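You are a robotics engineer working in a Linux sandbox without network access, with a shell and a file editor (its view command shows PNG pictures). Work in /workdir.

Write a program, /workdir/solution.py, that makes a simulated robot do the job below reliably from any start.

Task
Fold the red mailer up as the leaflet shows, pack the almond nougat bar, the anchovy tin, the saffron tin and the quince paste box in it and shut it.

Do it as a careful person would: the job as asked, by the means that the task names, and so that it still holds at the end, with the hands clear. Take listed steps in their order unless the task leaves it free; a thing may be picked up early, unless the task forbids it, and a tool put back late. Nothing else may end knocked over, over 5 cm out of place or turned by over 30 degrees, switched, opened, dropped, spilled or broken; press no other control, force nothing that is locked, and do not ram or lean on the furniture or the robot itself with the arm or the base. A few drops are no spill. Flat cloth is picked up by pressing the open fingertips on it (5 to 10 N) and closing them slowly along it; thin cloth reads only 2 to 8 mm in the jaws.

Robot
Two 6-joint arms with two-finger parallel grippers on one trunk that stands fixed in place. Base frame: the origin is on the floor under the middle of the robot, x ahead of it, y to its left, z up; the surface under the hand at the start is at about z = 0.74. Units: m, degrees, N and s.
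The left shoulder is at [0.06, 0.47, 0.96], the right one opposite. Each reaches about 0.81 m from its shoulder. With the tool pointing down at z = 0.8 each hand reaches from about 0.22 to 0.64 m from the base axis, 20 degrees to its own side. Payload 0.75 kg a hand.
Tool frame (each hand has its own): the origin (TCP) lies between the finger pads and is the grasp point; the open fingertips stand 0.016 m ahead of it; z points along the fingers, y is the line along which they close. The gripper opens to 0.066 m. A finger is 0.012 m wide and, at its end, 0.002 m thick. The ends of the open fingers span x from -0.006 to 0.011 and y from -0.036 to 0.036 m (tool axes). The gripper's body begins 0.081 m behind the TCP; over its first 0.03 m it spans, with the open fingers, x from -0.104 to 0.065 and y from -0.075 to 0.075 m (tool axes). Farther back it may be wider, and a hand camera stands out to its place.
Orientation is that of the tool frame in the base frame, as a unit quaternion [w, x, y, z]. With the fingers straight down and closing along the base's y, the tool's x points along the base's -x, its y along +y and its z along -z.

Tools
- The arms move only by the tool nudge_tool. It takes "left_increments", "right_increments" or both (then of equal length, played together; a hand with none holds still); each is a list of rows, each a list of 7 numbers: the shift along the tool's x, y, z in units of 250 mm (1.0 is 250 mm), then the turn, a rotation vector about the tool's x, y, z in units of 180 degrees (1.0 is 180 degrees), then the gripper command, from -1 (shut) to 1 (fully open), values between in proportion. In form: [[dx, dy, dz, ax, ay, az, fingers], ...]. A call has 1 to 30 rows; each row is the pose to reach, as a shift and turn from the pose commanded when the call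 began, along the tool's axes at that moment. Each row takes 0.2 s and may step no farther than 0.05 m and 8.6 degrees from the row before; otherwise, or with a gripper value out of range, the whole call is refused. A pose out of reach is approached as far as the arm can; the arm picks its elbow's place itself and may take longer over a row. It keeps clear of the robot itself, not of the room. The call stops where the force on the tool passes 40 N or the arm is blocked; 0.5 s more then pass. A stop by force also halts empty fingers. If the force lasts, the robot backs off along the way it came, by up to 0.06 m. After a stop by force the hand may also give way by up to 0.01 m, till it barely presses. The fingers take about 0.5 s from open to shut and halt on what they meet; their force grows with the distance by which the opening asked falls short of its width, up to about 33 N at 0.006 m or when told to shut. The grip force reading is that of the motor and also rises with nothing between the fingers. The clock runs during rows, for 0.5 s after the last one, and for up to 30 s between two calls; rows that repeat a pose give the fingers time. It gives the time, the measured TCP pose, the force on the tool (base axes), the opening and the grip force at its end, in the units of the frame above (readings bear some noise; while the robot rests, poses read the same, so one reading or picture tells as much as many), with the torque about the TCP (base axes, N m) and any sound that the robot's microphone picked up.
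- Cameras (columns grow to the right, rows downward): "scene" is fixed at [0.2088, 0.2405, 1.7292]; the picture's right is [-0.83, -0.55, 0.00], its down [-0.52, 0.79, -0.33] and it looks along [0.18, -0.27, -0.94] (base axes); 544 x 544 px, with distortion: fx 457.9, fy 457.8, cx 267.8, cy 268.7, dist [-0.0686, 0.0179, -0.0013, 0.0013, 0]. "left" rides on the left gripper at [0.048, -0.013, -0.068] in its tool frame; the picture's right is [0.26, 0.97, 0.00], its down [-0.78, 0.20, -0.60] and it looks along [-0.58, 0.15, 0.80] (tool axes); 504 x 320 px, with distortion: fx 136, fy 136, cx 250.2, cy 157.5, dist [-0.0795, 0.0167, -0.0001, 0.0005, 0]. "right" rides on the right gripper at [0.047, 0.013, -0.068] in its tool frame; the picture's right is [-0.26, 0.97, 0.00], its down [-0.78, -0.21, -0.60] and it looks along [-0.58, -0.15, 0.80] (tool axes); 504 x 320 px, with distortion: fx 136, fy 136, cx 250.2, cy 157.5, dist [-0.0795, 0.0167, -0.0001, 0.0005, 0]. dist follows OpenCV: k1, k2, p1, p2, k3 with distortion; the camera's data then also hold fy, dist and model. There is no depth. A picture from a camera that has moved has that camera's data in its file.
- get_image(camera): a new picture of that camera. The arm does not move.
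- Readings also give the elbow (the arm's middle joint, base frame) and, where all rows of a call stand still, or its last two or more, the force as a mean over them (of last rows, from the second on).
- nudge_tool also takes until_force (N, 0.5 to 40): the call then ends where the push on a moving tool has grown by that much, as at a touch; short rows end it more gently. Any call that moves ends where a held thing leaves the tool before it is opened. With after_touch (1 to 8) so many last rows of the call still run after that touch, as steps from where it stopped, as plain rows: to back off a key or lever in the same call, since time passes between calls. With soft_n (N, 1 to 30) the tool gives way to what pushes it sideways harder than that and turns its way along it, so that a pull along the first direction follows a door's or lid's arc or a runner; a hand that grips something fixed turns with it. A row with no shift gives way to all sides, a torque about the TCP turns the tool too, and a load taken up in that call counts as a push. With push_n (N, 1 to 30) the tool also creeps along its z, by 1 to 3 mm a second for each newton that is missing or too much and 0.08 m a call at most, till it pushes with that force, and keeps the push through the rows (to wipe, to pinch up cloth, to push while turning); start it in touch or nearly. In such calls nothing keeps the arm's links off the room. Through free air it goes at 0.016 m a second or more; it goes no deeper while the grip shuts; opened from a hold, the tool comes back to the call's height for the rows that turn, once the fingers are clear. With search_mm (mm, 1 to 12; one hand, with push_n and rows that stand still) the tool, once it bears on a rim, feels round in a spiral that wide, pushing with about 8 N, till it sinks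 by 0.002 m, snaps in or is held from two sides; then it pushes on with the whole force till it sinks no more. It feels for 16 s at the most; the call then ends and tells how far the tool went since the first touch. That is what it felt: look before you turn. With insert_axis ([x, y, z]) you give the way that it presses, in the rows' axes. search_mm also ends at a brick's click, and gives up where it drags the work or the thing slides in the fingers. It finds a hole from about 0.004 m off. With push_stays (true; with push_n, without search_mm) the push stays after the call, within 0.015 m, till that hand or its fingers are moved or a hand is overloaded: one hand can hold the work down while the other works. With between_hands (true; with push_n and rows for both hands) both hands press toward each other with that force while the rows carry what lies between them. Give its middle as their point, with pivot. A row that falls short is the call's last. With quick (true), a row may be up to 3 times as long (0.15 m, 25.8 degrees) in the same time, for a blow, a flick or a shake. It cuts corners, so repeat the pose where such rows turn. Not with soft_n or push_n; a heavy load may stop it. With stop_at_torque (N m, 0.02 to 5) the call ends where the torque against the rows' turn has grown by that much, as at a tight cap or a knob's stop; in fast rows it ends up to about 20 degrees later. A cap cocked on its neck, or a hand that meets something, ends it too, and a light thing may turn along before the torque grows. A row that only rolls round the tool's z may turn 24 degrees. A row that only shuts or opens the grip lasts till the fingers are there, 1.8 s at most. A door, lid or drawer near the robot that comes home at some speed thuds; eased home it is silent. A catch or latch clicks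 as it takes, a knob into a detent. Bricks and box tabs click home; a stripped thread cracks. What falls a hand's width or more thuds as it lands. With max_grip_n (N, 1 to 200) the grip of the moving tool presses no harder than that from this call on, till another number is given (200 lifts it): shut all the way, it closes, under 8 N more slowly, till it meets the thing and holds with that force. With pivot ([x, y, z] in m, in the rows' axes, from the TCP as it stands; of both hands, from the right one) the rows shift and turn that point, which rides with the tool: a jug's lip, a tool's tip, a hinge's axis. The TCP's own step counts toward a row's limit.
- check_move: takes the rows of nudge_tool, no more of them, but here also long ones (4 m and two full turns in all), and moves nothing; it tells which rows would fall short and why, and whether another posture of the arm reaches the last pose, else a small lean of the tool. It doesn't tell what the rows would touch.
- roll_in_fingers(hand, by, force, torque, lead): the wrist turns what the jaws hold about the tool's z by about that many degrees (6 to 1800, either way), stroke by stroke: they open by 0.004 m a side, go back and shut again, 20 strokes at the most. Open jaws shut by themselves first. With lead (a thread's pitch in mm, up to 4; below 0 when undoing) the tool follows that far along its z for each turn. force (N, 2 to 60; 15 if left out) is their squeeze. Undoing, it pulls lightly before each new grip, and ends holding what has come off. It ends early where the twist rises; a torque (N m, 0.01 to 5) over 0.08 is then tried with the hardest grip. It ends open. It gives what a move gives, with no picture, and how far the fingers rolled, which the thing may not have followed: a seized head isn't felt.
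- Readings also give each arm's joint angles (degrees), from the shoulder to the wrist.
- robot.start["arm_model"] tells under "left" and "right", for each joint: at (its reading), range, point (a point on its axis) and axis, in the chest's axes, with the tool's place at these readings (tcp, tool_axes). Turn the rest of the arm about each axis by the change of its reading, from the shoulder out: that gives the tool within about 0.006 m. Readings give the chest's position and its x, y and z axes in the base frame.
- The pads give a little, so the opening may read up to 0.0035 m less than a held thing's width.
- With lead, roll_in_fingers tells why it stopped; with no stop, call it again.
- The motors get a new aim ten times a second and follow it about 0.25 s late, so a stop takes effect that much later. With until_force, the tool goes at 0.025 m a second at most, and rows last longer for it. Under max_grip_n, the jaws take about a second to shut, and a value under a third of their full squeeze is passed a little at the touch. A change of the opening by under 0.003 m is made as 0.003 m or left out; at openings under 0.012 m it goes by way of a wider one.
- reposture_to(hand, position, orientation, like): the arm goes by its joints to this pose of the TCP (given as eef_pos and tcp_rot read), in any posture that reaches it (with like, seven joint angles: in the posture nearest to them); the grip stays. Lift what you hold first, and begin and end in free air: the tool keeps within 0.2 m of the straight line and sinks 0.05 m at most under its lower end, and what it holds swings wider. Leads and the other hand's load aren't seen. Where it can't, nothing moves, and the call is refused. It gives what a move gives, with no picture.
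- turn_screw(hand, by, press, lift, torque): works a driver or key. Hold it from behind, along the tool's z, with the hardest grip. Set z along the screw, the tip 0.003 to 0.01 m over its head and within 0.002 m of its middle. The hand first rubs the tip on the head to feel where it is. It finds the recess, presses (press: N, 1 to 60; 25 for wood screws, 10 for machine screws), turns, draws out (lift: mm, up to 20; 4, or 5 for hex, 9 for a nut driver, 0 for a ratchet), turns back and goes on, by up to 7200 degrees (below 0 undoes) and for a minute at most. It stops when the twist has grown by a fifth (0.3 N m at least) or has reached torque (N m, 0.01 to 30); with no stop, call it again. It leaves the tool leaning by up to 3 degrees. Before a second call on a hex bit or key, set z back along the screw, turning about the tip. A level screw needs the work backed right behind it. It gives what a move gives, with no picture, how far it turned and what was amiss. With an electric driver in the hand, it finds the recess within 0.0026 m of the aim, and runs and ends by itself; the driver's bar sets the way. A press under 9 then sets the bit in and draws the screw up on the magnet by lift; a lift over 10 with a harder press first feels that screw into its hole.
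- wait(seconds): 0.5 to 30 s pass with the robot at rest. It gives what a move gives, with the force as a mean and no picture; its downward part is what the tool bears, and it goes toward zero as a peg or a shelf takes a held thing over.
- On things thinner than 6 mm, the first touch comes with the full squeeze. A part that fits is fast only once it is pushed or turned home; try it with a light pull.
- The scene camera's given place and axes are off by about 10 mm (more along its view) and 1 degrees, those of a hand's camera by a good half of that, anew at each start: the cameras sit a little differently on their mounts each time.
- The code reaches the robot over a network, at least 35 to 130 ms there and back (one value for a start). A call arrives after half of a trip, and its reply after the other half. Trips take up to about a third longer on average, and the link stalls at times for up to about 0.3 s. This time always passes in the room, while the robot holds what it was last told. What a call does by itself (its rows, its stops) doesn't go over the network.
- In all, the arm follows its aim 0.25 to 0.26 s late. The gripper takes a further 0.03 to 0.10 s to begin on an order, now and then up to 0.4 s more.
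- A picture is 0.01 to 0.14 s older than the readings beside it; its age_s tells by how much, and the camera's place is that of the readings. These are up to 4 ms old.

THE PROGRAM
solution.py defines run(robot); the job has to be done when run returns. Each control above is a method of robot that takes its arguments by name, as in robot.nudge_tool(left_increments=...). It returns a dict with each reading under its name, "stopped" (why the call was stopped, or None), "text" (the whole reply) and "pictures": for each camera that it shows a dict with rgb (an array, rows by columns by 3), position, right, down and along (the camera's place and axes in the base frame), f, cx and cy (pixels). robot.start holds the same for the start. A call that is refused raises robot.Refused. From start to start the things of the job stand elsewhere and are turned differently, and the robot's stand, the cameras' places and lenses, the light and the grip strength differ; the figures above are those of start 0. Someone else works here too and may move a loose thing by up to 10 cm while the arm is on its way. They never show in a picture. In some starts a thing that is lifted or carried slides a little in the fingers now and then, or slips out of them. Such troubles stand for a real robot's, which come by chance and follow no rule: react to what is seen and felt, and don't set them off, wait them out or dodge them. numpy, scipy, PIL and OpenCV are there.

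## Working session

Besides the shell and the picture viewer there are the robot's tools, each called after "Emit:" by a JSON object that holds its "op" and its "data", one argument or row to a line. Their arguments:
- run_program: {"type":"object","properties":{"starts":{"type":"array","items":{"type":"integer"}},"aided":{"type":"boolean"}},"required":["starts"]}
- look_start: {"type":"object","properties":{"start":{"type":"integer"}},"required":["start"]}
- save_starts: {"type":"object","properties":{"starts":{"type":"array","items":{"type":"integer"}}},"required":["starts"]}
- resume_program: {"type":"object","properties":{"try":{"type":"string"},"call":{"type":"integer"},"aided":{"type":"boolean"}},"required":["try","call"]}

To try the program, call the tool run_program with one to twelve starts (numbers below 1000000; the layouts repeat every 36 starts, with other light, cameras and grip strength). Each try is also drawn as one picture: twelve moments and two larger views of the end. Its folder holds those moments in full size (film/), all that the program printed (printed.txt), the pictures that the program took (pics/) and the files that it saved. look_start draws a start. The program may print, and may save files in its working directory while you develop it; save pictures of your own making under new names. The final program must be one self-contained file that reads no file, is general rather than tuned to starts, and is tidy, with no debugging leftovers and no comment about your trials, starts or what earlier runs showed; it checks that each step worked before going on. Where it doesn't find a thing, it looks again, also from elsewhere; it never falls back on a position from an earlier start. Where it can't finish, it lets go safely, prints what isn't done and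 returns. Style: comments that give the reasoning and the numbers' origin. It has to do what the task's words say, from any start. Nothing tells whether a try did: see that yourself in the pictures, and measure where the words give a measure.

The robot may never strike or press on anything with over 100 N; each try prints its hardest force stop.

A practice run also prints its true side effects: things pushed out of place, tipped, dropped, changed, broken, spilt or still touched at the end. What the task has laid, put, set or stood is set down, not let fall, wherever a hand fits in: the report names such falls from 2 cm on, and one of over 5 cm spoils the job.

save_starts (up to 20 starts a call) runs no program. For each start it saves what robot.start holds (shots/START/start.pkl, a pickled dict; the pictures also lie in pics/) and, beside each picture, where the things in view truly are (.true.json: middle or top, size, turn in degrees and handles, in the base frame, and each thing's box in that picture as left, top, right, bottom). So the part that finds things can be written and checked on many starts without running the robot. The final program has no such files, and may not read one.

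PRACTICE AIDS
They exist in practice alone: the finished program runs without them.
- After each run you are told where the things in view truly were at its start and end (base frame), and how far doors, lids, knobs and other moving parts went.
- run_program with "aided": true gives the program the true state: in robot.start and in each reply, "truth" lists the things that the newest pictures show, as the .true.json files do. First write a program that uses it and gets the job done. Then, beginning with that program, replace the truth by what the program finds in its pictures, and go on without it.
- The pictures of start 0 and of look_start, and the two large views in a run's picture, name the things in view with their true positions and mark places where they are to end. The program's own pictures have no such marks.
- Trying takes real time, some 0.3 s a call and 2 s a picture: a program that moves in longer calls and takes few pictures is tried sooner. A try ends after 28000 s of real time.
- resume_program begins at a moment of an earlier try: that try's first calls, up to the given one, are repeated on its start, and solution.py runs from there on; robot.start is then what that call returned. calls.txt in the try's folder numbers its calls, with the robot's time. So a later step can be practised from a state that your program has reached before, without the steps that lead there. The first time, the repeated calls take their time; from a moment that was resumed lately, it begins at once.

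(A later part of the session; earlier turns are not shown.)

```bash
cd /workdir && cat p/60_watch.py p/90_job.py
```

```text
class Watcher(Mover):
    """Keeps track of the mailer, and learns the arms' and cameras' errors from pictures of it."""

    def __init__(self, robot):
        super().__init__(robot)
        self.mailer = None
        self.fixed = set()      # the creases that locked tabs hold at known angles
        self.outcomes = []      # the angles that the move under way can leave, whether it works or not
        self.agreement = 0.0    # the share of the model's edges that the last pictures showed
        self.scene = None       # place and axes of the scene camera, once fitted

    def view(self, arm=None):
        """A new picture from a hand, or from the scene camera."""
        name = arm.name if arm else "scene"
        view = View(self.robot.get_image(camera=name)["pictures"][name])
        if arm:
            view.eye, view.R = arm.camera(arm.joints(self.reply))
            view.mask_fingers(*self.where(arm), self.reply[name + "_grip_width"])
        elif self.scene:
            view.eye, view.R = self.scene
        view.spread = (0.0007, 0.003) if arm else (0.001, 0.002)
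        return view

    def park(self, *arms):
        """Hands high and to their own sides, where they hide little."""
        places = {arm: vec(0.30, np.sign(arm.shoulder[1]) * 0.42, 1.0) for arm in arms}
        self.travel({arm: (p, arm.natural(p, 0), 1) for arm, p in places.items()})

    def find_blank(self, views):
        """Rough place of the flat blank: slide its shape over the red seen on the table's plane."""
        cell = 0.005
        xs, ys = np.arange(0, 0.85, cell), np.arange(-0.5, 0.75, cell)
        plane = np.stack([*np.meshgrid(xs, ys, indexing="ij"), np.full((len(xs), len(ys)), TABLE)], -1)
        votes = np.zeros(plane.shape[:2], np.float32)
        for view in views:
            pixels = view.project(plane)
            seen = view.inside(pixels) & ((plane - view.eye) @ view.R[:, 2] > 0.05)
            votes += seen * (1 - view.sample(view.dark, pixels)) * (view.sample(view.red, pixels) - 0.3)
        span = np.arange(-60, 61) * cell
        around = np.stack([*np.meshgrid(span, span, indexing="ij"), np.zeros((121, 121))], -1)
        best = 0, None
        for yaw in range(-45, 46, 3):
            shape = (panel_at(around @ about(Z, yaw)) >= 0).astype(np.float32)
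            score = cv2.filter2D(votes, -1, shape * 2 - cv2.dilate(shape, np.ones((9, 9))), borderType=cv2.BORDER_CONSTANT)
            i, j = np.unravel_index(score.argmax(), score.shape)
            best = max(best, (score[i, j] / shape.sum(), Mailer(xs[i], ys[j], yaw)), key=lambda pair: pair[0])
        return best[1] if best[0] > 0.2 else None

    def calibrate(self):
        """Picture the flat blank from varied postures, and fit each arm's errors to what is seen."""
        # Each shot: place over the blank (m), and the tool's tilt, roll and lean (degrees).
        shots = {self.left: [(-0.02, 0, 0.20, 0, -40, 0), (-0.02, 0.10, 0.12, 10, 0, 20), (0, -0.08, 0.12, 20, -70, 0),
                             (0, 0, 0.14, 10, -90, -30), (0.03, 0.16, 0.10, -10, 10, -35), (0.06, 0.08, 0.11, -20, 90, 0),
                             (0.04, 0.10, 0.10, 0, 130, 25), (0, 0, 0.07, 0, 0, 0)],
                 self.right: [(0, -0.20, 0.20, 15, 0, 0), (0, -0.22, 0.12, 15, -120, 0), (0.03, -0.20, 0.10, 10, -40, 25),
                              (0.04, -0.25, 0.15, 5, 20, -25), (0.04, -0.16, 0.12, 20, 80, 0), (0, -0.14, 0.13, 25, 150, 0),
                              (0, -0.10, 0.08, 20, 0, 0)]}
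        seen = []
        for arm, poses in shots.items():
            for x, y, z, tilt, roll, lean in poses:
                p = vec(max(self.mailer.place[0] + x, 0.3), self.mailer.place[1] + y, TABLE + z)
                self.travel({arm: (*self.reachable(arm, p, tilt, roll, lean), 1)})
                view = self.view(arm)
                rough = sum(shot[0] is arm for shot in seen) < 3
                view.spread = (0.02, 0.06) if rough else (0.008, 0.025)
                shown, met, information = fit(self.mailer, [view], (0, 0, 0), {}, (22, 15) * rough + (12, 9, 5, 3, 2, 2))
                if met.sum() > max(80, 0.45 * shown.sum()):
                    spread = np.linalg.inv(information[3:, 3:]) + np.diag([0.0005 ** 2] * 3 + [0.0015 ** 2] * 3)
                    seen.append((arm, arm.joints(self.reply), view, np.linalg.cholesky(np.linalg.inv(spread)).T))
                    # A shot that the others don't bear out has matched the wrong edges.
                    while (misfits := self.fit_errors(seen)).max() > 4 and len(seen) > 1:
                        del seen[misfits.argmax()]
            self.park(arm)
        return all(sum(shot[0] is arm for shot in seen) >= 5 for arm in shots)

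    def fit_errors(self, seen):
        """Fit the arms' errors and the blank's place to the camera poses found. Returns each shot's misfit (about 1 at best)."""
        arms, middle = (self.left, self.right), self.mailer.point(0, 0, 0)
        # Joints read up to some degrees wrong, and the cameras sit up to a centimetre off.
        spreads = np.r_[0.02, 0.02, 0.05, np.tile(np.repeat([0.02, 0.04, 0.002, 0.005, 0.008, 0.012], [3, 3, 3, 2, 3, 3]), 2)]

        def moved(view, x):
            turn = rotation(Z * x[2])
            return middle + vec(*x[:2], 0) + turn @ (view.eye - middle), turn @ view.R

        def misses(x):
            parts = [x / spreads]
            for arm, q, view, weights in seen:
                (eye, R), (true_eye, true_R) = arm.camera(q, x[3:].reshape(2, -1)[arms.index(arm)]), moved(view, x)
                parts.append(weights @ np.r_[eye - true_eye, rotvec(R @ true_R.T)])
            return np.concatenate(parts)

        x = np.r_[0, 0, 0, self.left.errors, self.right.errors]
        for _ in range(2):
            miss = misses(x)
            J = np.column_stack([misses(x + step) - miss for step in np.eye(len(x)) * 1e-4]) / 1e-4
            x = x - np.linalg.lstsq(J, miss, rcond=None)[0]
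        misfits = np.mean(misses(x)[len(x):].reshape(-1, 6) ** 2, axis=1)
        self.left.errors, self.right.errors = x[3:].reshape(2, -1)
        self.mailer.place += vec(*x[:2], np.degrees(x[2]))
        for _, _, view, _ in seen:
            view.eye, view.R = moved(view, x)
        return misfits

    @staticmethod
    def reachable(arm, p, tilt, roll=0.0, lean=0.0):
        """A pose to look from: at p with the natural orientation, but tilted further or nearer if it has to be."""
        for nearer in np.arange(0, 0.2, 0.02):
            at = p + unit((arm.shoulder - p) * vec(1, 1, 0)) * nearer
            for more in range(0, 41, 4):
                R = arm.natural(at, tilt + more, roll, lean)
                if arm.within_reach(at - Z * 0.01, R) and arm.within_reach(at, R):
                    return at, R
        raise Failed(f"the {arm.name} hand can't reach {p.round(3)}")

    def settle_in(self):
        """Find the blank and calibrate on it; again if it has been moved meanwhile."""
        views = [View(self.robot.start["pictures"][name]) for name in ("scene", "left", "right")]
        for _ in range(3):
            self.mailer = self.find_blank(views)
            self.park(self.right) if self.mailer else self.park(self.left, self.right)
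            if self.mailer and self.calibrate():
                # The scene camera's pose is fitted to its pictures from before and after: they agree unless the blank has moved.
                pair = views[0], self.view()
                for view in pair:
                    view.spread = 0.012, 0.018
                    fit(self.mailer, [view], (0, 0, 0), {}, (14, 8, 5, 3, 2, 2))
                if np.abs(np.subtract(*(view.project(self.mailer.corners()) for view in pair))).mean() < 1.5:
                    self.scene = view.eye, view.R
                    return
            self.left.errors, self.right.errors = np.zeros((2, 17))
            views = [self.view(), self.view(self.left), self.view(self.right)]
        raise Failed("the flat mailer wasn't found")

    def expect(self, *outcomes):
        """Note the angles that a move can leave: first if it works, then if it doesn't."""
        self.outcomes = outcomes

    def look(self, arms, folds=None, moved=0.005, anywhere=False):
        """Update the mailer from new pictures (None among `arms` is the scene camera).

        `folds` and `moved` tell how far creases (degrees) and the place (m) may be from the model's.
        Unless the pictures bear the model out, the move's other outcomes are tried too, and with
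        `anywhere`, so are other places."""
        views = [self.view(arm) for arm in arms]
        loose = {name: 3 for name, angle in self.mailer.folds.items() if abs(angle) > 3}
        spreads = {name: spread for name, spread in {**loose, **(folds or {})}.items() if name not in self.fixed}

        def explained(mailer, moved):
            fits = [Fit(mailer, views, spreads, moved)]
            # Seen from above, a lid that stands ajar has most of a shut one's edges, so it is always in doubt.
            if any(name == "lid" or fits[0].support[name] < 0.6 for state in self.outcomes for name in state if "rim" not in name):
                fits += [Fit(other, views, spreads, moved) for state in self.outcomes
                         if (other := mailer.copy(**state)).folds != mailer.folds]
            return max(fits, key=lambda one: one.score)

        best = explained(self.mailer, moved)
        if anywhere and best.agreement < 0.55:
            best = max(best, explained(search_around(self.mailer, views), 0.015), key=lambda one: one.score)
        self.agreement = best.agreement
        if best.agreement < 0.35 and not anywhere:
            raise Failed("the mailer isn't where it was")
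        self.mailer = best.mailer
        if best.agreement > 0.5:
            self.expect()


# ---------------------------------------------------------------- the job

class Job(Packer):
    """Chooses the places and the order of the moves."""

    def __init__(self, robot):
        super().__init__(robot)
        self.creased = set()    # the wings and ears that were seen to stand square
        self.nearest = None     # the mailer's place for the lid's moves, once chosen

    def clear_of_tray(self, least, room):
        """The y, `least` or more, that leaves this much room to the tray."""
        return max(least, self.things["tray"].outline()[0][..., 1].max() + 0.012 + room)

    def working_place(self, side):
        """Where the mailer lies with that side toward the left hand: just far enough out for the wrist's
        range, because the hand comes near the leaflet at the far ear."""
        if side == "left":
            return vec(0.405, self.clear_of_tray(0.17, 0.235), -3)
        return vec(0.405, self.clear_of_tray(0.10, 0.14), -181)

    def lid_place(self):
        """As near to the right arm as the tray allows; the open lid has to stay clear of a hand over the items."""
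        if self.nearest is None:
            items = [thing for name, thing in self.things.items() if name != "tray"]
            for y in np.arange(0.055, 0.2, 0.005):
                mailer = Mailer(0.35, y, -5)
                if (all(self.things["tray"].distance(mailer.point(x, -100, 0)) > 0.014 for x in range(-60, 61, 20)) and
                        all(np.linalg.norm(item.foot - mailer.point(x, -87, 0)) > 0.1 for x in range(60, 151, 30) for item in items)):
                    break
            self.nearest = mailer.place
        return self.nearest

    def packing_place(self):
        """There, if the right hand reaches the floor from there. Otherwise, with room for an item between it and the tray."""
        near = self.lid_place()
        return near if near[1] < 0.105 else vec(0.365, self.clear_of_tray(0.24, 0.265), -5)

    def bring_to(self, place, slack=(0.013, 0.03, 6)):
        """Drag the mailer to a place, unless it is near enough."""
        for _ in range(3):
            now = self.mailer.place
            if (np.abs(place - now) < slack).all():
                return
            # It is turned round where its flat flap clears the tray and the left wrist can follow.
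            pivot = vec(0.41, self.clear_of_tray(0.17, 0.235) if len(self.locked) < 2 else self.clear_of_tray(0.15, 0.14))
            turn = place[2] - now[2]
            if abs(turn) < 60:
                self.drag(place)
            elif now[0] > 0.445 or now[1] < 0.06:
                self.drag(vec(*pivot, now[2]))
            else:
                self.drag(vec(*pivot, now[2] + np.sign(turn) * 10), vec(*pivot, place[2]), place)

    def raise_wall(self, wall):
        y, ear = self.working_place("left")[1], f"left {wall} ear"
        # The front ear is only within the wrist's range with the mailer far out and turned to the right.
        places = {"back": vec(0.42, y, -17), "front": vec(0.398, y, -7)}
        x, now, yaw = self.mailer.place
        if wall == "front" and self.mailer.folds[wall] < 60:
            self.bring_to(places["back"], (0.016, 0.04, 5.5))
        elif not (0.275 < min(x, x + 0.185 * sind(yaw)) and x < 0.43 and now < 0.34 and abs(yaw) < 20):
            self.bring_to(vec(x.clip(0.3, 0.38), min(max(now, y), 0.3), 2), (0.016, 0.03, 5))
        self.hold_down()
        if self.mailer.folds[wall] < 10 and self.mailer.folds[ear] < 13:
            self.lift_ear(wall)
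        if self.mailer.folds[wall] >= 10 or self.mailer.folds[ear] >= 13:
            self.fold_wall(wall, places[wall])

    def fold_in(self, panel):
        side = panel.split()[0]
        self.bring_to(self.lid_place(), (0.011, 0.012, 5)) if panel == "left wing" else self.bring_to(self.working_place(side))
        self.hold_down()
        self.crease(panel)
        # A wing that stands at 84 degrees or less lands on the rim.
        if self.mailer.folds[panel] > max(83, 90 - 2 * self.tries):
            self.creased.add(panel)

    def lock_side(self, side):
        angles = lambda: vec(*(self.mailer.folds[name] for name in self.flap(side, 0, 0, 0)))
        lifted = lambda: angles() @ (2, 1, 1) >= 7      # about the height of the flap's edge in mm
        curled = lambda: angles() @ (0, 1, 1) >= 36
        self.bring_to(self.working_place(side), (0.03, 0.04, 10))
        self.hold_down()
        if not lifted():
            self.lift_flap(side)
        if lifted() and not curled():
            self.raise_flap(side)
        if curled():
            self.roll_flap(side)

    def fold_tuck_flap(self):
        self.bring_to(self.lid_place(), (0.016, 0.03, 8))
        self.hold_down()
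        self.open_lid()

    def pack_in(self, name):
        self.bring_to(self.packing_place(), (0.016, 0.016, 8))
        self.pack(name)

    def close_up(self):
        if self.mailer.folds["lid"] < 5:    # farther over, the tuck flap hangs where the fingers take the front wall
            self.bring_to(self.lid_place(), (0.02, 0.03, 8))
        self.shut_lid()

    def steps(self):
        """The steps in their order: what each is, whether it is done, and the move that does it."""
        folds, full = self.mailer.folds, len(self.packed) == len(STACK)
        for wall in WALLS:
            yield f"raising the {wall} wall", folds[wall] > 75, lambda: self.raise_wall(wall)
        for side in SIDES:
            for ear in (f"{side} {wall} ear" for wall in WALLS):
                # Once the flap stands, it covers the ears and pushes them the rest of the way.
                yield f"folding the {ear} in", folds[ear] > 78 or folds[side + " outer"] > 30, lambda: self.fold_in(ear)
            yield f"locking the {side} side", side in self.locked, lambda: self.lock_side(side)
        for wing in ("right wing", "left wing"):
            yield f"folding the {wing} in", wing in self.creased, lambda: self.fold_in(wing)
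        yield "folding the tuck flap in", full or folds["lid"] < -38 and folds["tuck"] > 65, self.fold_tuck_flap
        for name in self.stack:
            yield f"packing the {name}", name in self.packed, lambda: self.pack_in(name)
        yield "shutting the lid", folds["lid"] > 85, self.close_up

    def withdraw(self, arm):
        """Let go; draw the hand back along its fingers, up, and out to its side, in front of the lid."""
        p, R = self.where(arm)
        arm.aim, arm.way = arm.joints(self.reply), np.zeros(6)
        if p[2] > TABLE + 0.24 or not self.mailer:
            return
        # Among the items there is little room to open; a springy flap needs a lot, or it would be carried along.
        fingers = jaws(max(self.reply[arm.name + "_grip_width"] + 0.006, 0.02))
        wide = fingers if self.mailer.folds["tuck"] > 30 else 1
        for back in (0.06, 0.03, 0):
            away = p - R[:, 2] * back + Z * 0.02
            high = vec(*away[:2], max(away[2], TABLE + 0.14))
            if all(arm.reach(point, R, arm.aim) is not None for point in (away, high)):
                break
        self.go(arm, [(p + Z * 0.002, R, fingers)] * 3, max_grip_n=200)
        self.go(arm, [((2 * p + away) / 3, R, (fingers + wide) / 2), (away, R, wide), (high, R, None)], step=0.012)
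        out = self.mailer.axes @ Y * np.sign(cosd(self.mailer.place[2])) * SIDES[arm.name]
        ahead, across = (high - self.mailer.point(0, 0, 0)) @ np.column_stack([self.mailer.axes @ X, out])
        before = high - self.mailer.axes @ X * max(0, ahead) * (across < -0.1)
        aside = before + out * max(0, 0.18 - across)
        if arm.reach(aside, R, arm.aim) is not None:
            self.go(arm, [(before, R, None), (aside, R, None)], step=0.025, hold=0)

    def clear_hands(self):
        """Set down what is held, and take both hands away from the work."""
        press_again = lambda: self.go(self.right, [(None, None, None)])    # a stop has ended the right hand's push
        for move in (lambda: self.carrying and self.put_back(), lambda: self.holding is None or press_again(),
                     lambda: self.withdraw(self.left), lambda: self.withdraw(self.right), lambda: self.park(self.right)):
            self.attempt("clearing the hands", move)
        self.carrying = self.holding = None

    def attempt(self, what, move):
        try:
            move()
            return True
        except (Failed, self.robot.Refused) as why:
            print(f"{what}: {why}")
            return False

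    def recover(self):
        """After a failed move: free both hands and take stock of the mailer."""
        self.clear_hands()
        self.survey({name: 8 for name in self.mailer.folds}, 0.015)

    def work(self):
        """Do the first undone step, over and over. Returns what is left undone."""
        tried = []
        while step := next((step for step in self.steps() if not step[1]), None):
            what, _, move = step
            tried.append(what)
            self.tries = tried.count(what)
            if self.tries > 9:
                break
            if not (self.attempt(what, move) or any(self.attempt("finding the mailer", self.recover) for _ in range(3))):
                break
            self.note_locked()
        return [what for what, done, _ in self.steps() if not done]

    def finish(self):
        self.clear_hands()
        self.attempt("clearing the hands", lambda: self.park(self.left))


def run(robot):
    job = Job(robot)
    try:
        job.settle_in()
        if not job.look_over_table("tray"):
            raise Failed("the tray wasn't found")
        undone = job.work()
    except (Failed, robot.Refused) as why:
        undone = [f"everything, because {why}"]
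    job.finish()
    print("Not done: " + "; ".join(undone) if undone else "The mailer is folded, packed and shut.")
```

```bash
cd /workdir && cat p/80_pack.py
```

```text
# ---------------------------------------------------------------- packing
# The fingers thicken so fast that they only fit in over the middle of the box, so the items are
# stacked there: three layers of 17 mm under a lid 55 mm above the floor.

# name: its place in the stack (mm to the left of the middle, layer)
STACK = {"almond nougat bar": (0, 0), "anchovy tin": (0, 1), "saffron tin": (-34, 2), "quince paste box": (35, 2)}
BAR_LAST = {"anchovy tin": (0, 0), "saffron tin": (-34, 1), "quince paste box": (35, 1), "almond nougat bar": (0, 2)}
GRIP = 12   # N: enough for the heaviest item, and easy on the cartons
PLATFORM = 0.187, 0.85      # m: the robot lets no part of a hand be both behind this x and under this z


def hand_points(opening):
    """Points over a hand's fingers, the rail that they run on and its cameras (tool axes)."""
    def block(*ranges):
        return np.stack(np.meshgrid(*[np.linspace(a, b, 2 + int((b - a) / 7)) for a, b in ranges]), -1).reshape(-1, 3) * MM

    parts = [block((-27, 27), (-78, 78), (-100, -73)), block((25, 67), (-27, 27), (-95, -64)), block((-106, -55), (-27, 27), (-135, -79))]
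    for z in range(16, -70, -6):
        grown = min(1, (16 - z) / 55)
        finger = block((-2.5 - 23.5 * grown, 7.5 + 22.5 * grown), (0, 2 + 26 * grown), (z, z)) + Y * opening / 2
        parts += [finger, finger * vec(1, -1, 1)]
    return np.vstack(parts)


class Packer(Folder):
    """Finds the items and stacks them in the mailer."""

    def __init__(self, robot):
        super().__init__(robot)
        self.things = {}        # the tray, and the items that are known to lie somewhere
        self.stack = STACK
        self.laid = set()       # the items that were felt or seen to come to lie in the mailer
        self.packed = set()     # those of them that are to stay as they lie
        self.trail = []         # the way points by which the item in a hand has come

    def look_over_table(self, wanted):
        """Find the tray and the unpacked items; from further places until the wanted one is among them. Tells whether it is."""
        arm = self.right
        self.let_up()
        for heading in (35, 55, 15):
            views = []
            for radius in (0.27, 0.41, 0.53):
                p = vec(*(arm.shoulder + about(Z, heading) @ X * radius)[:2], TABLE + 0.25)
                self.travel({arm: (*self.reachable(arm, p, 0), 1)})
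                views.append(self.view(arm))
            self.park(arm)
            found = []
            for name in SIZES:
                if name in self.packed:
                    continue
                thing, least = search_plane(name, views, vec(0.42, -0.14, TABLE), 0.32, found), 0.5 if name == "tray" else 0.62
                if name == wanted and thing.score < least:      # it may have fallen on another item
                    thing = search_plane(name, views, vec(0.42, -0.14, TABLE + 0.018), 0.32)
                if thing.score >= least and not self.in_mailer(thing.foot):
                    self.things[name] = self.grounded(thing)
                    found += [thing] * (name != "tray")
            if wanted in self.things:
                return True
        return False

    def ground(self, points, name, rim=True):
        """The height of what is under these points: table, tray, or an item other than the named one."""
        heights = np.full(points.shape[:-1], TABLE)
        for other in self.things.values():
            outside, top = other.distance(points), min(other.foot[2], TRAY_FLOOR) + other.size[2]
            if other.name == "tray":
                top = np.where(rim & (outside > -TRAY_RIM), top, TRAY_FLOOR)
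            heights = np.maximum(heights, top * (outside < 0) * (other.name != name))
        return heights

    def grounded(self, thing):
        """The thing with its foot at the height of what it lies on; one that has fallen may be propped up at one end."""
        if thing.name != "tray" and not self.in_mailer(thing.foot):
            heights = self.ground(thing.underside(), thing.name)
            thing.foot[2] = (heights + heights[::-1]).max() / 2
        return thing

    def in_mailer(self, place, beyond=0.0):
        """Whether a place is over the mailer's floor, or no more than that beyond its side walls."""
        return (np.abs((place - self.mailer.point(0, 0, 0)) @ self.mailer.axes)[:2] < (0.059, 0.098 + beyond)).all()

    def spot(self, name):
        """The item as it is to lie in the mailer."""
        y, layer = self.stack[name]
        return Thing(name, self.mailer.point(-1, y, CARD / MM + 17 * layer), self.mailer.place[2] + 90)

    def beside(self, name):
        """The item on the table, in line with the stack and well clear of the right wall."""
        return Thing(name, self.mailer.point(-8, -190, 0), self.mailer.place[2] + 90)

    @staticmethod
    def over(thing, grasp, height=0.0, fingers=None):
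        """Way point for a tool pose that is given in a thing's axes (y along its length), raised by `height`."""
        axes = about(Z, thing.yaw - 90)
        return thing.foot + axes @ grasp[0] + Z * height, axes @ grasp[1], fingers

    def fits(self, p, R, opening):
        """Whether a hand at this pose is clear of the mailer and of the robot's own platform."""
        points = p + hand_points(opening) @ R.T
        return not self.mailer.touches(points) and not (points[:, ::2] < PLATFORM).all(1).any()

    def serves(self, arm, thing, grasp, opening, heights=(0, 0.08)):
        poses = [self.over(thing, grasp, height)[:2] for height in heights]
        return all(arm.within_reach(*pose) for pose in poses) and all(self.fits(*pose, opening) for pose in poses)

    def on_the_way(self, thing, goal):
        """The item at places between where it lies and its goal; it enters the mailer over the right wall."""
        end = self.beside(thing.name) if self.in_mailer(goal.foot) and not self.in_mailer(thing.foot) else goal
        return [Thing(thing.name, thing.foot + (end.foot - thing.foot) * part, thing.yaw + (end.yaw - thing.yaw) * part)
                for part in np.linspace(0, 1, 9)]

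    def plan_grasp(self, arm, thing, goal):
        """A grip across the item's width that serves both where it lies and at its goal, or None.

        Of the item's two headings, `thing` is left with the one that the grip is meant for."""
        s, opening = SIDES[arm.name], thing.size[1] + 0.006
        turn = (thing.yaw - goal.yaw + 90) % 180 - 90
        for tilt, lean in sorted(((tilt, lean) for tilt in range(0, 41, 4) for lean in (0, -4, 4, -8, 8)),
                                 key=lambda pair: pair[0] + 4 * abs(pair[1])):
            # The gripper's narrow side is the lower one, and the lowest corner of a fingertip is 5 mm up.
            R = about(Y, lean) @ tool_frame(-Y * s * sind(tilt) - Z * cosd(tilt), X * s)
            grasp = Z * MM * (5 + 5 * sind(tilt) + 23 * abs(sind(lean))) - R @ TIP, R
            if not self.serves(arm, goal, grasp, opening - 0.004, (0, TABLE + 0.08 - goal.foot[2])):
                continue
            for way in (turn, turn - 180 * np.sign(turn)):
                thing.yaw = goal.yaw + way
                if self.serves(arm, thing, grasp, opening) and all(arm.within_reach(*self.over(place, grasp, 0.04)[:2])
                                                                   for place in self.on_the_way(thing, goal)):
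                    return grasp
        return None

    def plan(self, thing):
        """The hand, grip and goal for an item, or None. Where the tray keeps the mailer out of the
        right hand's reach, that hand sets the item down beside it, and the left one packs it."""
        tips = thing.foot + about(Z, thing.yaw + 90) @ X * np.outer([1, -1], thing.size[1] / 2 + vec(0.004, 0.01)).reshape(-1, 1)
        if not self.in_mailer(thing.foot) and self.ground(tips, thing.name, rim=False).max() > thing.foot[2] + 0.009:
            return None     # a fingertip would land on its neighbour
        options = [(self.right, self.spot)]
        if self.mailer.place[1] > 0.2:
            options = [(self.left, self.spot), (self.right, self.beside)]
        for arm, goal in options:
            if grasp := self.plan_grasp(arm, thing, goal(thing.name)):
                return arm, grasp, goal
        return None

    def approach(self, arm, name, grasp, opening):
        """Come down over an item, and find it afresh on the way: it may have been moved."""
        thing = self.things[name]
        self.park(self.left if arm is self.right else self.right)
        if arm is self.left:    # it keeps in front of the open lid
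            self.travel({arm: self.over(self.spot(name), grasp, 0.11)})
            self.go(arm, [self.over(self.beside(name), grasp, 0.12)], hold=0)
        self.travel({arm: self.over(thing, grasp, 0.1, jaws(opening))})
        for heights, half, least in (((0.08,), 0.04, 0.65), ((0.045, 0.03), 0.012, 0.42)):
            self.go(arm, [self.over(thing, grasp, height) for height in heights])
            view = self.view(arm)
            seen = search_plane(name, [view], thing.foot, half)
            turn = (seen.yaw - thing.yaw + 90) % 180 - 90
            if seen.score < least:
                del self.things[name]
                raise Failed(f"the {name} isn't where it was")
            seen.yaw = thing.yaw + turn
            # Close up the fingers hide much of its outline, so there it is only checked.
            if half > 0.02:
                thing = self.things[name] = self.grounded(refine(seen, view))
            if abs(turn) > 15 or np.linalg.norm((seen.foot - thing.foot)[:2]) > 0.007:
                self.things[name] = self.grounded(seen)
                raise Failed(f"the {name} has moved")
        return thing

    def way_out(self, thing):
        """A shift over free ground that takes an item 2 cm beyond where it can first be gripped."""
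        tray = self.things["tray"]
        inward = unit((tray.foot - thing.foot) * vec(1, 1, 0))
        for turn in (0, 30, -30, 60, -60, 90, -90, 135, -135, 180):
            way = about(Z, turn) @ inward
            for length in np.arange(0.04, 0.13, 0.01):
                end = thing.shifted(way * length)
                under = end.underside(1.1)
                # Off the tray it keeps behind the mailer's front wall, where there is sure to be table.
                off_limits = tray.distance(end.foot) > 0 and end.foot[0] < self.mailer.place[0] - 0.02
                if off_limits or self.mailer.touches(under + Z * 0.01, 0.015):
                    break
                if self.ground(under, thing.name).max() <= min(thing.foot[2], TRAY_FLOOR) \
                        and self.plan(self.grounded(thing.shifted(way * (length - 0.02)))):
                    return way * length
        return inward * 0.08

    def slide(self, name):
        """Slide an item that can't be gripped where it lies, with both fingertips pressed on its top."""
        arm, thing = self.right, self.things[name]
        opening = min(OPEN, thing.size[0] - 0.016)
        # The fingertips stand in line with its length, and the hand tilts about that line, narrow side down.
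        for tilt, half_turn in ((tilt, half_turn) for tilt in range(0, 56, 5) for half_turn in (0, 180)):
            R = about(Z, half_turn) @ tool_frame(X * sind(tilt) - Z * cosd(tilt), Y)
            grasp = Z * thing.size[2] - R @ (TIP + X * 0.004 * (tilt > 0)), R
            if self.serves(arm, thing, grasp, opening, (-0.012, 0.08)):
                break
        thing = self.approach(arm, name, grasp, opening)
        shift = self.way_out(thing)
        places = [self.grounded(thing.shifted(shift * part)) for part in np.linspace(0, 1, 6)]
        self.press(arm, *self.over(thing, grasp)[:2], -Z * 6.5)
        self.go(arm, [(*arm.pressing(*self.over(place, grasp)[:2], unit(shift) * 2 - Z * 6.5), None) for place in places], step=0.008)
        self.things[name] = places[-1]
        self.go(arm, [self.over(places[-1], grasp, 0.01), self.over(places[-1], grasp, 0.08)], step=0.015, hold=0)

    def holds(self, arm, thing):
        """Whether the jaws are as wide as the item; the pads give by up to 3.5 mm."""
        return -0.005 < self.reply[arm.name + "_grip_width"] - thing.size[1] < 0.004

    def check_grip(self, arm, thing):
        if not self.holds(arm, thing):
            raise Failed(f"the {thing.name} isn't in the fingers")

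    def look_in(self, arm, spot, grasp):
        """A picture from above an item's spot."""
        p, R, fingers = self.over(spot, grasp, TABLE + 0.085 - spot.foot[2], jaws(spot.size[1] + 0.006))
        self.go(arm, [(vec(*arm.pose(arm.aim)[0][:2], p[2]), None, None), (p, R, fingers)], step=0.012)
        return self.view(arm)

    def shows_inside(self, name, view):
        """Whether the item's colour covers a third of its own area in the mailer; the others' labels make up to a quarter."""
        pixels = view.project(np.array([self.mailer.point(x, y, 20) for x in range(-48, 49, 3) for y in range(-87, 88, 3)]))
        own = view.inside(pixels) * view.sample(view.free * (likeness(name, view.rgb) == 1), pixels)
        return own.sum() * 3 ** 2 > np.prod(SIZES[name][:2]) / 3

    def stroke_flat(self, arm, spot, grasp, inward):
        """Push a fallen item off the right wall, to the side that it is on. Outside, it may also stand on end."""
        at = lambda y, z: self.over(spot.shifted(self.mailer.point(-8, y, z - 5) - spot.foot), grasp, 0, jaws(0.016))
        # The fingertips pass just over the rim; a leaning item stands out above it by up to a third of its length.
        low, high = RIM_HEIGHT + 4, RIM_HEIGHT + 6 + spot.size[0] / MM / 3
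        if inward:
            self.go(arm, [at(-30, high), at(-190, high), at(-190, low)], hold=0)
            self.go(arm, [at(-75, low)], step=0.008)
        else:
            self.go(arm, [at(-35, low), at(-106, low), at(-122, 44), at(-138, 36), at(-200, 36)], step=0.008)
            self.go(arm, [at(-200, high)], hold=0)

    def find_in_mailer(self, arm, name, grasp, slipped):
        """See where an item has come to lie. It is to be set right if the next one couldn't lie on or beside it."""
        spot, end = self.spot(name), np.sign(self.stack[name][0])
        well_inside = self.in_mailer(self.where(arm)[0], -0.04)
        view = self.look_in(arm, spot, grasp)
        if not (well_inside or self.shows_inside(name, view)):
            self.laid.discard(name)
            return self.stroke_flat(arm, spot, grasp, inward=False)
        self.laid.add(name)
        if slipped:
            self.stroke_flat(arm, spot, grasp, inward=True)
            view = self.look_in(arm, spot, grasp)
        seen = search_plane(name, [view], spot.foot, 0.01)
        if seen.score < 0.65:
            seen = search_plane(name, [view], spot.foot, 0.05)
        self.go(arm, [(arm.pose(arm.aim)[0] + self.mailer.axes @ Y * SIDES[arm.name] * 0.19, None, None)], hold=0)
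        x, y, _ = (seen.foot - spot.foot) @ self.mailer.axes / MM
        astray = abs(x) > 14 or (y * end < -7 if end else abs(y) > 12) or abs(sind(seen.yaw - spot.yaw)) > 0.35
        if seen.score > 0.55 and astray and self.tries < 6 and self.plan(seen):
            self.things[name] = seen
        elif seen.score > 0.55:
            self.packed.add(name)

    def pack(self, name):
        """One move toward having this item in the mailer."""
        self.let_up()
        if name not in self.things and not self.look_over_table(name):
            if name not in self.laid:
                raise Failed(f"the {name} wasn't found")
            return self.packed.add(name)    # it isn't outside, so it has toppled over in the mailer
        if not (plan := self.plan(self.things[name])):
            if self.stack == STACK and not self.laid:     # in the full tray there is no room to slide the bar
                self.stack = BAR_LAST
                return
            return self.slide(name)
        arm, grasp, goal = plan
        width = self.things[name].size[1]
        thing = self.approach(arm, name, grasp, width + (0.008 if self.in_mailer(self.things[name].foot) else 0.015))
        self.go(arm, [self.over(thing, grasp)], step=0.007)
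        del self.things[name]
        self.go(arm, [(None, None, -1)], hold=3, max_grip_n=GRIP)
        self.check_grip(arm, thing)
        self.carrying, self.trail, slipped = (arm, thing), [self.over(thing, grasp)], False
        try:
            self.carry(arm, thing, grasp, goal)
            self.go(arm, [self.over(goal(name), grasp, 0.012)], step=0.015, hold=0)
            self.go(arm, [self.over(goal(name), grasp, -0.0015)], step=0.004)
        except Failed:
            # One that slips out over the mailer or its wall is looked for there first.
            slipped = not self.holds(arm, thing) and goal == self.spot and self.in_mailer(self.where(arm)[0], 0.07)
            if not slipped:
                raise
        self.carrying = None
        self.go(arm, [(None, None, jaws(width + 0.006))], hold=3, max_grip_n=200)
        if goal == self.spot:
            self.find_in_mailer(arm, name, grasp, slipped)
        else:
            self.go(arm, [self.over(goal(name), grasp, 0.02), self.over(goal(name), grasp, 0.12)], step=0.015, hold=0)
            self.things[name] = goal(name)

    def carry(self, arm, thing, grasp, goal):
        """Take the item to above its goal, as low as is free, so that it wouldn't fall far."""
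        name, way = thing.name, self.on_the_way(thing, goal(thing.name))
        level = lambda place, height: self.over(place, grasp, TABLE + height - place.foot[2])
        low = next((height for height in (0.036, 0.06) if height > thing.foot[2] - TABLE + 0.01
                    and all(self.fits(*level(place, height)[:2], thing.size[1] + 0.02) for place in way)
                    and not any(self.mailer.touches(place.outline()[0].reshape(-1, 3) * vec(1, 1, 0) + Z * (TABLE + height), 0.015)
                                for place in way)), 0.076)

        def onward(*points, **options):
            self.go(arm, list(points), **options)
            self.trail += points
            self.check_grip(arm, thing)

        onward(level(thing, low), step=0.015, hold=0)
        onward(*(level(place, low) for place in way[4::4]), step=0.025)
        if goal == self.spot:
            onward(level(way[-1], 0.076), step=0.02)
            self.look([arm, None], moved=0.003)
            onward(level(goal(name), 0.076), step=0.02)

    def put_back(self):
        """Take an item that is still in the fingers back the way it came, and set it down."""
        arm, thing = self.carrying
        if self.holds(arm, thing):
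            p, R, _ = self.trail[0]
            self.go(arm, self.trail[:0:-1] + [(p + Z * 0.012, R, None)], step=0.02, hold=0)
            self.go(arm, [(p, R, None)], step=0.004)
        self.carrying = None
```

```bash
cd /workdir && cat p/70_fold.py | head -240
```

```text
# ---------------------------------------------------------------- folding
# The board's creases keep about 0.6 of a bend beyond 12 degrees, so a panel that is to stay
# square has to be bent nearly double.

OPEN = 0.066
SIDES = {"left": 1, "right": -1}
WALLS = {"back": 1, "front": -1}
RIM_HEIGHT = 60.6   # mm: top of a finished side wall
HOME = 90, 80, 99.5     # the angles of its three creases


def pad(side, opening=OPEN):
    """The end of one finger's pad, in tool axes."""
    return TIP + Y * side * opening / 2


def jaws(opening):
    """The gripper command for an opening (m)."""
    return float(np.clip(2 * opening / OPEN - 1, -1, 1))


class Folder(Watcher):
    """The single moves that fold the mailer. Each ends with a look at what it has done."""

    def __init__(self, robot):
        super().__init__(robot)
        self.holding = None     # the place at which the right hand presses the mailer down
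        self.locked = set()     # the sides whose tabs are home
        self.rolling = None     # the side that is being locked
        self.clicked = set()    # the sides whose tabs were heard to click
        self.tries = 1          # how often the present step has been begun

    def at(self, place, R, point, fingers=None):
        """Way point that puts the tool's `point` at `place` (mm), with both place and R in mailer axes."""
        R = self.mailer.axes @ R
        return self.mailer.point(*place) - R @ point, R, fingers

    def felt(self, arm, point):
        """Where the tool's `point` is, in mailer axes (mm)."""
        p, R = self.where(arm)
        return self.mailer.axes.T @ (p + R @ point - self.mailer.point(0, 0, 0)) / MM

    def check_clamp(self, panel):
        """Jaws shut on the board read 1.8 mm, empty ones 0."""
        if not 0.0007 < self.reply["left_grip_width"] < 0.005:
            raise Failed(f"the {panel} isn't between the fingers")

    def survey(self, folds=None, moved=0.005):
        """Look at the mailer from the left, without turning the wrist over; again if it is found elsewhere."""
        arm, flipped = self.left, self.left.aim[4] < 0
        for again in range(3):
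            before = self.mailer.place.copy()
            middle = self.mailer.point(0, 0, 0).clip(vec(0.36, -0.1, 0), vec(0.44, 0.3, 1)) + Z * 0.02 * again
            # From right beside it the lid would be seen edge on. A second try is judged from elsewhere.
            front = (0.0, -0.035)[(self.tries + again) % 2] * np.sign(cosd(before[2]))
            if flipped:
                p, R = middle + vec(front, 0.22, 0.15), tool_frame(vec(0.05, -1, -0.3), -X)
            else:
                p, R = middle + vec(front, 0.18, 0.16), tool_frame(vec(0.1, -0.5, -1), X)
            self.travel({arm: (p, R, 1)}, flipped)
            self.look([arm, None], folds, moved, anywhere=True)
            if self.agreement > 0.5 and np.linalg.norm((self.mailer.place - before)[:2]) < 0.03:
                return
            self.let_up()
            moved = 0.015
        if self.agreement < 0.4:
            raise Failed("the mailer wasn't found")

    def check(self, spreads, moved=0.005):
        """See what a move has done, starting from what it was meant to do."""
        self.mailer.folds.update(self.outcomes[0])
        self.survey(spreads, moved)

    def press(self, arm, p, R, force):
        """Bring the fingertips down on what lies at this pose, and press with this force."""
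        self.go(arm, [(p + Z * 0.012, R, None)], hold=0)
        self.go(arm, [(p + Z * 0.001, R, None), (*arm.pressing(p, R, force * Z / 2), None), (*arm.pressing(p, R, force), None)],
                step=0.004)

    def hold_down(self):
        """Press the right fingertips on the flap or rim next to them, so that the mailer can't slide or turn."""
        if self.holding is not None and np.abs((self.mailer.place - self.holding) / vec(0.012, 0.012, 6)).max() < 1:
            return
        self.let_up()
        arm, side = self.right, "right" if cosd(self.mailer.place[2]) > 0 else "left"
        s = SIDES[side]
        out = self.mailer.axes @ Y * s
        if side in self.locked:
            # The hand keeps away from the lid, and its wide side is turned outward to leave room for
            # the other hand. The rim is right over the floor's edge, so the push is a little inward.
            spot, roll, least, opening, force = vec(-26, s * 96, RIM_HEIGHT), -1, 25, 0.052, -24 * Z - 4 * out
        else:
            spot, roll, least, opening, force = vec(0, s * 185, CARD / MM), 1, 5, OPEN, -14 * Z
        for tilt in range(least, 56, 5):
            pose = lambda: self.at(spot, tool_frame(-Y * s * sind(tilt) - Z * cosd(tilt), X * s * roll), TIP + X * 0.003 * roll)[:2]
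            if all(arm.within_reach(pose()[0] + Z * height, pose()[1]) for height in (-0.015, 0.05)):
                break
        p, R = pose()
        self.travel({arm: (p + Z * 0.08 + out * 0.03, R, jaws(opening))})
        self.go(arm, [(p + Z * 0.035 + out * 0.01, R, None)], hold=0)
        self.look([arm, None], moved=0.003)
        self.holding = self.mailer.place.copy()
        self.press(arm, *pose(), force)

    def let_up(self):
        if self.holding is not None:
            arm, self.holding = self.right, None
            p, R = self.where(arm)
            self.go(arm, [(p + Z * 0.008, R, None)], step=0.006, hold=0)
            self.go(arm, [(p + Z * 0.07 - R[:, 2] * 0.06, R, None)], hold=0)
            self.park(arm)

    def drag(self, *places):
        """Slide the mailer through these places: by its front wall, or, while that lies flat,
        with the open fingertips pressed on its floor."""
        arm, wall, turn = self.left, self.mailer.folds["front"] > 60, places[-1][2] - self.mailer.place[2]
        s = np.sign(cosd(self.mailer.place[2]))
        self.let_up()

        def pose(place):
            # Where the mailer is too far off, the hand takes it nearer to the arm's side and slants.
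            mailer = Mailer(*place)
            if wall:
                spot, R = (-60, 22 * s * slant, 36), about(X, -17 * s * slant) @ tool_frame(-Z + X * 0.03, X * roll)
            else:
                spot, R = (25 - 22 * slant, 0, CARD / MM), about(Y, -15 * slant) @ tool_frame(-Z, Y * roll)
            return mailer.point(*spot) - mailer.axes @ R @ TIP, mailer.axes @ R

        # Of the two ways to hold the hand, take the one that keeps the wrist's roll in its range.
        for slant, roll in ((slant, roll) for slant in range(3) for roll in (1, -1)):
            if all(arm.within_reach(*pose(place)) for place in (self.mailer.place, *places)):
                p, R = pose(self.mailer.place)
                if abs(arm.posture(p, R)[5] + np.radians(turn) / 2) < np.pi / 2 and arm.within_reach(p + Z * 0.11, R):
                    break
        else:
            raise Failed("the mailer is out of reach")
        over = lambda: vec(*pose(self.mailer.place)[0][:2], TABLE + 0.146) - self.mailer.axes @ X * (0.002 if wall else 0.01)
        self.travel({arm: (over() + vec(0, 0.24, 0.04), R, 0.2 if wall else 1)})
        self.go(arm, [(over(), None, None)])
        self.look([arm])
        p, R = pose(self.mailer.place)
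        path = []
        for start, end in zip((self.mailer.place, *places), places):
            count = 4 + int(max(np.linalg.norm((end - start)[:2]) / 0.012, abs(end[2] - start[2]) / 4.5))
            path += [pose(start + (end - start) * part) for part in np.sin(np.linspace(0, np.pi / 2, count)) ** 2]
        self.go(arm, [(p + Z * 0.05, R, None)], hold=0)
        if wall:
            self.go(arm, [(p, R, None), (p, R, -0.3), (p, R, -0.7), (p, R, -1)], hold=2)
            self.check_clamp("front wall")
            self.go(arm, [(*step, None) for step in path], hold=2)
        else:
            self.press(arm, p, R, -Z * 8)
            self.go(arm, [(*arm.pressing(*step, -Z * 8), None) for step in path], hold=2)
        self.mailer.place = places[-1].copy()
        p, R = self.where(arm)
        self.go(arm, [(p, R, -0.7), (p, R, -0.3)] if wall else [(p + Z * 0.008, R, None)], step=0.006, hold=1)
        self.go(arm, [(p + Z * 0.05, R, None), (over(), R, None), (over() + vec(0, 0.2, 0.03), R, None)], hold=0)
        self.survey(moved=0.015)

    def peel(self, edge, inward, radius, force=5):
        """Lift a flat flap by 60 degrees: push a fingertip against its cut edge, and carry that up by friction."""
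        arm, R, point = self.left, tool_frame(inward * sind(18) - Z * cosd(18), -inward), pad(1)
        at = lambda ahead, z: self.at(edge + inward * ahead + Z * z, R, point, 1)
        height = lambda: self.felt(arm, point)[2]
        self.travel({arm: at(-50, 140)})
        self.go(arm, [at(-15, 50)])
        self.look([arm])
        # The edge is only 2.6 mm high, so the table is felt for first, and then met again lightly:
        # a fingertip that presses on it sticks.
        self.go(arm, [at(-5, 14)], hold=0)
        self.go(arm, [at(-4, 6), at(-4, -0.8)], step=0.005)
        table = height()
        self.go(arm, [at(-4, 10)], hold=0)
        self.go(arm, [at(-4, table + 2.5)], step=0.004)
        low = 2 * table + 2.9 - height()
        self.go(arm, [at(-4, low)], step=0.002)
        # Pushing with the waist joint alone leaves the height as it is.
        way = unit(np.cross(Z, at(0, 0)[0] - arm.shoulder))
        way *= np.sign(way @ self.mailer.axes @ inward)
        pushing = lambda ahead, z, push: (*arm.pressing(*at(ahead, z)[:2], push, point), 1)
        for _ in range(3):
            self.go(arm, [pushing(-4, low, way * (force + 1))], step=0.003)
            if (self.felt(arm, point) - edge) @ inward > -1.2:
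                break
            low += 0.4
        self.go(arm, [pushing(radius * (1 - cosd(a)), table + radius * sind(a), force * (way * cosd(a) - Z * sind(a) / 2))
                     for a in range(4, 61, 4)], step=0.003, hold=0)
        return R

    def lift_ear(self, wall):
        """Bend a flat wall's left ear up, so that the fingers can get under it."""
        arm, ear, x = self.left, f"left {wall} ear", WALLS[wall] * 80
        R = self.peel(vec(x, 149.7, 0), -Y, 55)
        self.go(arm, [self.at(vec(x, 158, 60), R, pad(1)), self.at(vec(x, 165, 75), R, pad(1))], step=0.015)
        self.mailer.folds[ear] = 25
        self.expect({ear: 2})
        self.look([arm], {ear: 15})

    def fold_wall(self, wall, place):
        """Clamp a wall's raised left ear and turn the wall over, while the table bears the floor.

        Once the wall stands, the mailer is carried along to `place`."""
        arm, ear, k = self.left, f"left {wall} ear", WALLS[wall]
        start, grip = self.mailer.place.copy(), tool_frame(-Y * cosd(20) - X * k * sind(20), -Z * k)
        first = self.mailer.folds[wall] if self.mailer.folds[wall] > 10 else 0

        def holding(angle, fingers=-1.0, carried=1.0):
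            # The ear's own crease is bent so that the gripper's body stays off the table.
            bend = np.interp(angle, (0, 30, 60, 90, 120, 135, 157), (52, 48, 30, 5, -3, -18, -33))
            mailer = self.mailer.copy(**{wall: angle, ear: bend})
            mailer.place = start + (place - start) * carried
            p, R = mailer.on_panel(ear, (k * 92, 112, -1.3 * (fingers > -1)), grip)
            return p - R @ pad(k, OPEN * (1 + fingers) / 2) + Z * 0.003 * sind(angle) ** 2, R, fingers

        p, R, _ = holding(first, 0.3, 0)
        out = self.mailer.axes @ Y
        under = 0.005 * (R[:, 1] * k if first else -Z)
        self.go(arm, [(arm.pose(arm.aim)[0] + out * 0.05 + Z * (0.1 if arm.pose(arm.aim)[0][2] < TABLE + 0.12 else 0), None, None)], hold=0)
        self.travel({arm: (p + out * 0.09 + Z * 0.13, holding(max(first, 15), 0.3, 0)[1], 0.3)}, flipped=True)
        self.go(arm, [(p + out * 0.055 + under, R, None)], hold=0)
        self.go(arm, [(p + out * 0.02 + under, R, None), (p, R, None)], step=0.012, hold=0)
        self.go(arm, [holding(first, fingers, 0) for fingers in (0, -0.3, -0.6, -0.9, -1)], hold=2)
        self.check_clamp(ear)
        self.let_up()
        self.expect({wall: 86, ear: 3}, *({wall: angle, ear: 20} for angle in (60, 35, 5)))
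        angles = np.linspace(first, 120, 13)[1:]
        self.go(arm, [holding(a, carried=np.clip((i - 3) / 5, 0, 1)) for i, a in enumerate(angles)], hold=0)
        self.mailer.place = place.copy()
        # The crease ends at 148 degrees, and the soft arm needs 9 more to get it there.
        self.go(arm, [holding(135), holding(157)])
        self.reply = self.robot.wait(seconds=25)    # a crease that is held goes on setting
        self.go(arm, [holding(a) for a in (135, 120, 100, 90)], hold=0)
        p, R, _ = holding(85)
        self.go(arm, [(p, R, -0.8), (p, R, -0.4), (p - R[:, 2] * 0.05 + Z * 0.02, R, None)], step=0.015, hold=0)
        self.check({wall: 8, ear: 10, f"right {wall} ear": 8}, 0.015)

    def crease(self, panel):
        """Fold an ear or a wing from the side: sweep it round with one fingertip, then pinch it to its wall.
```

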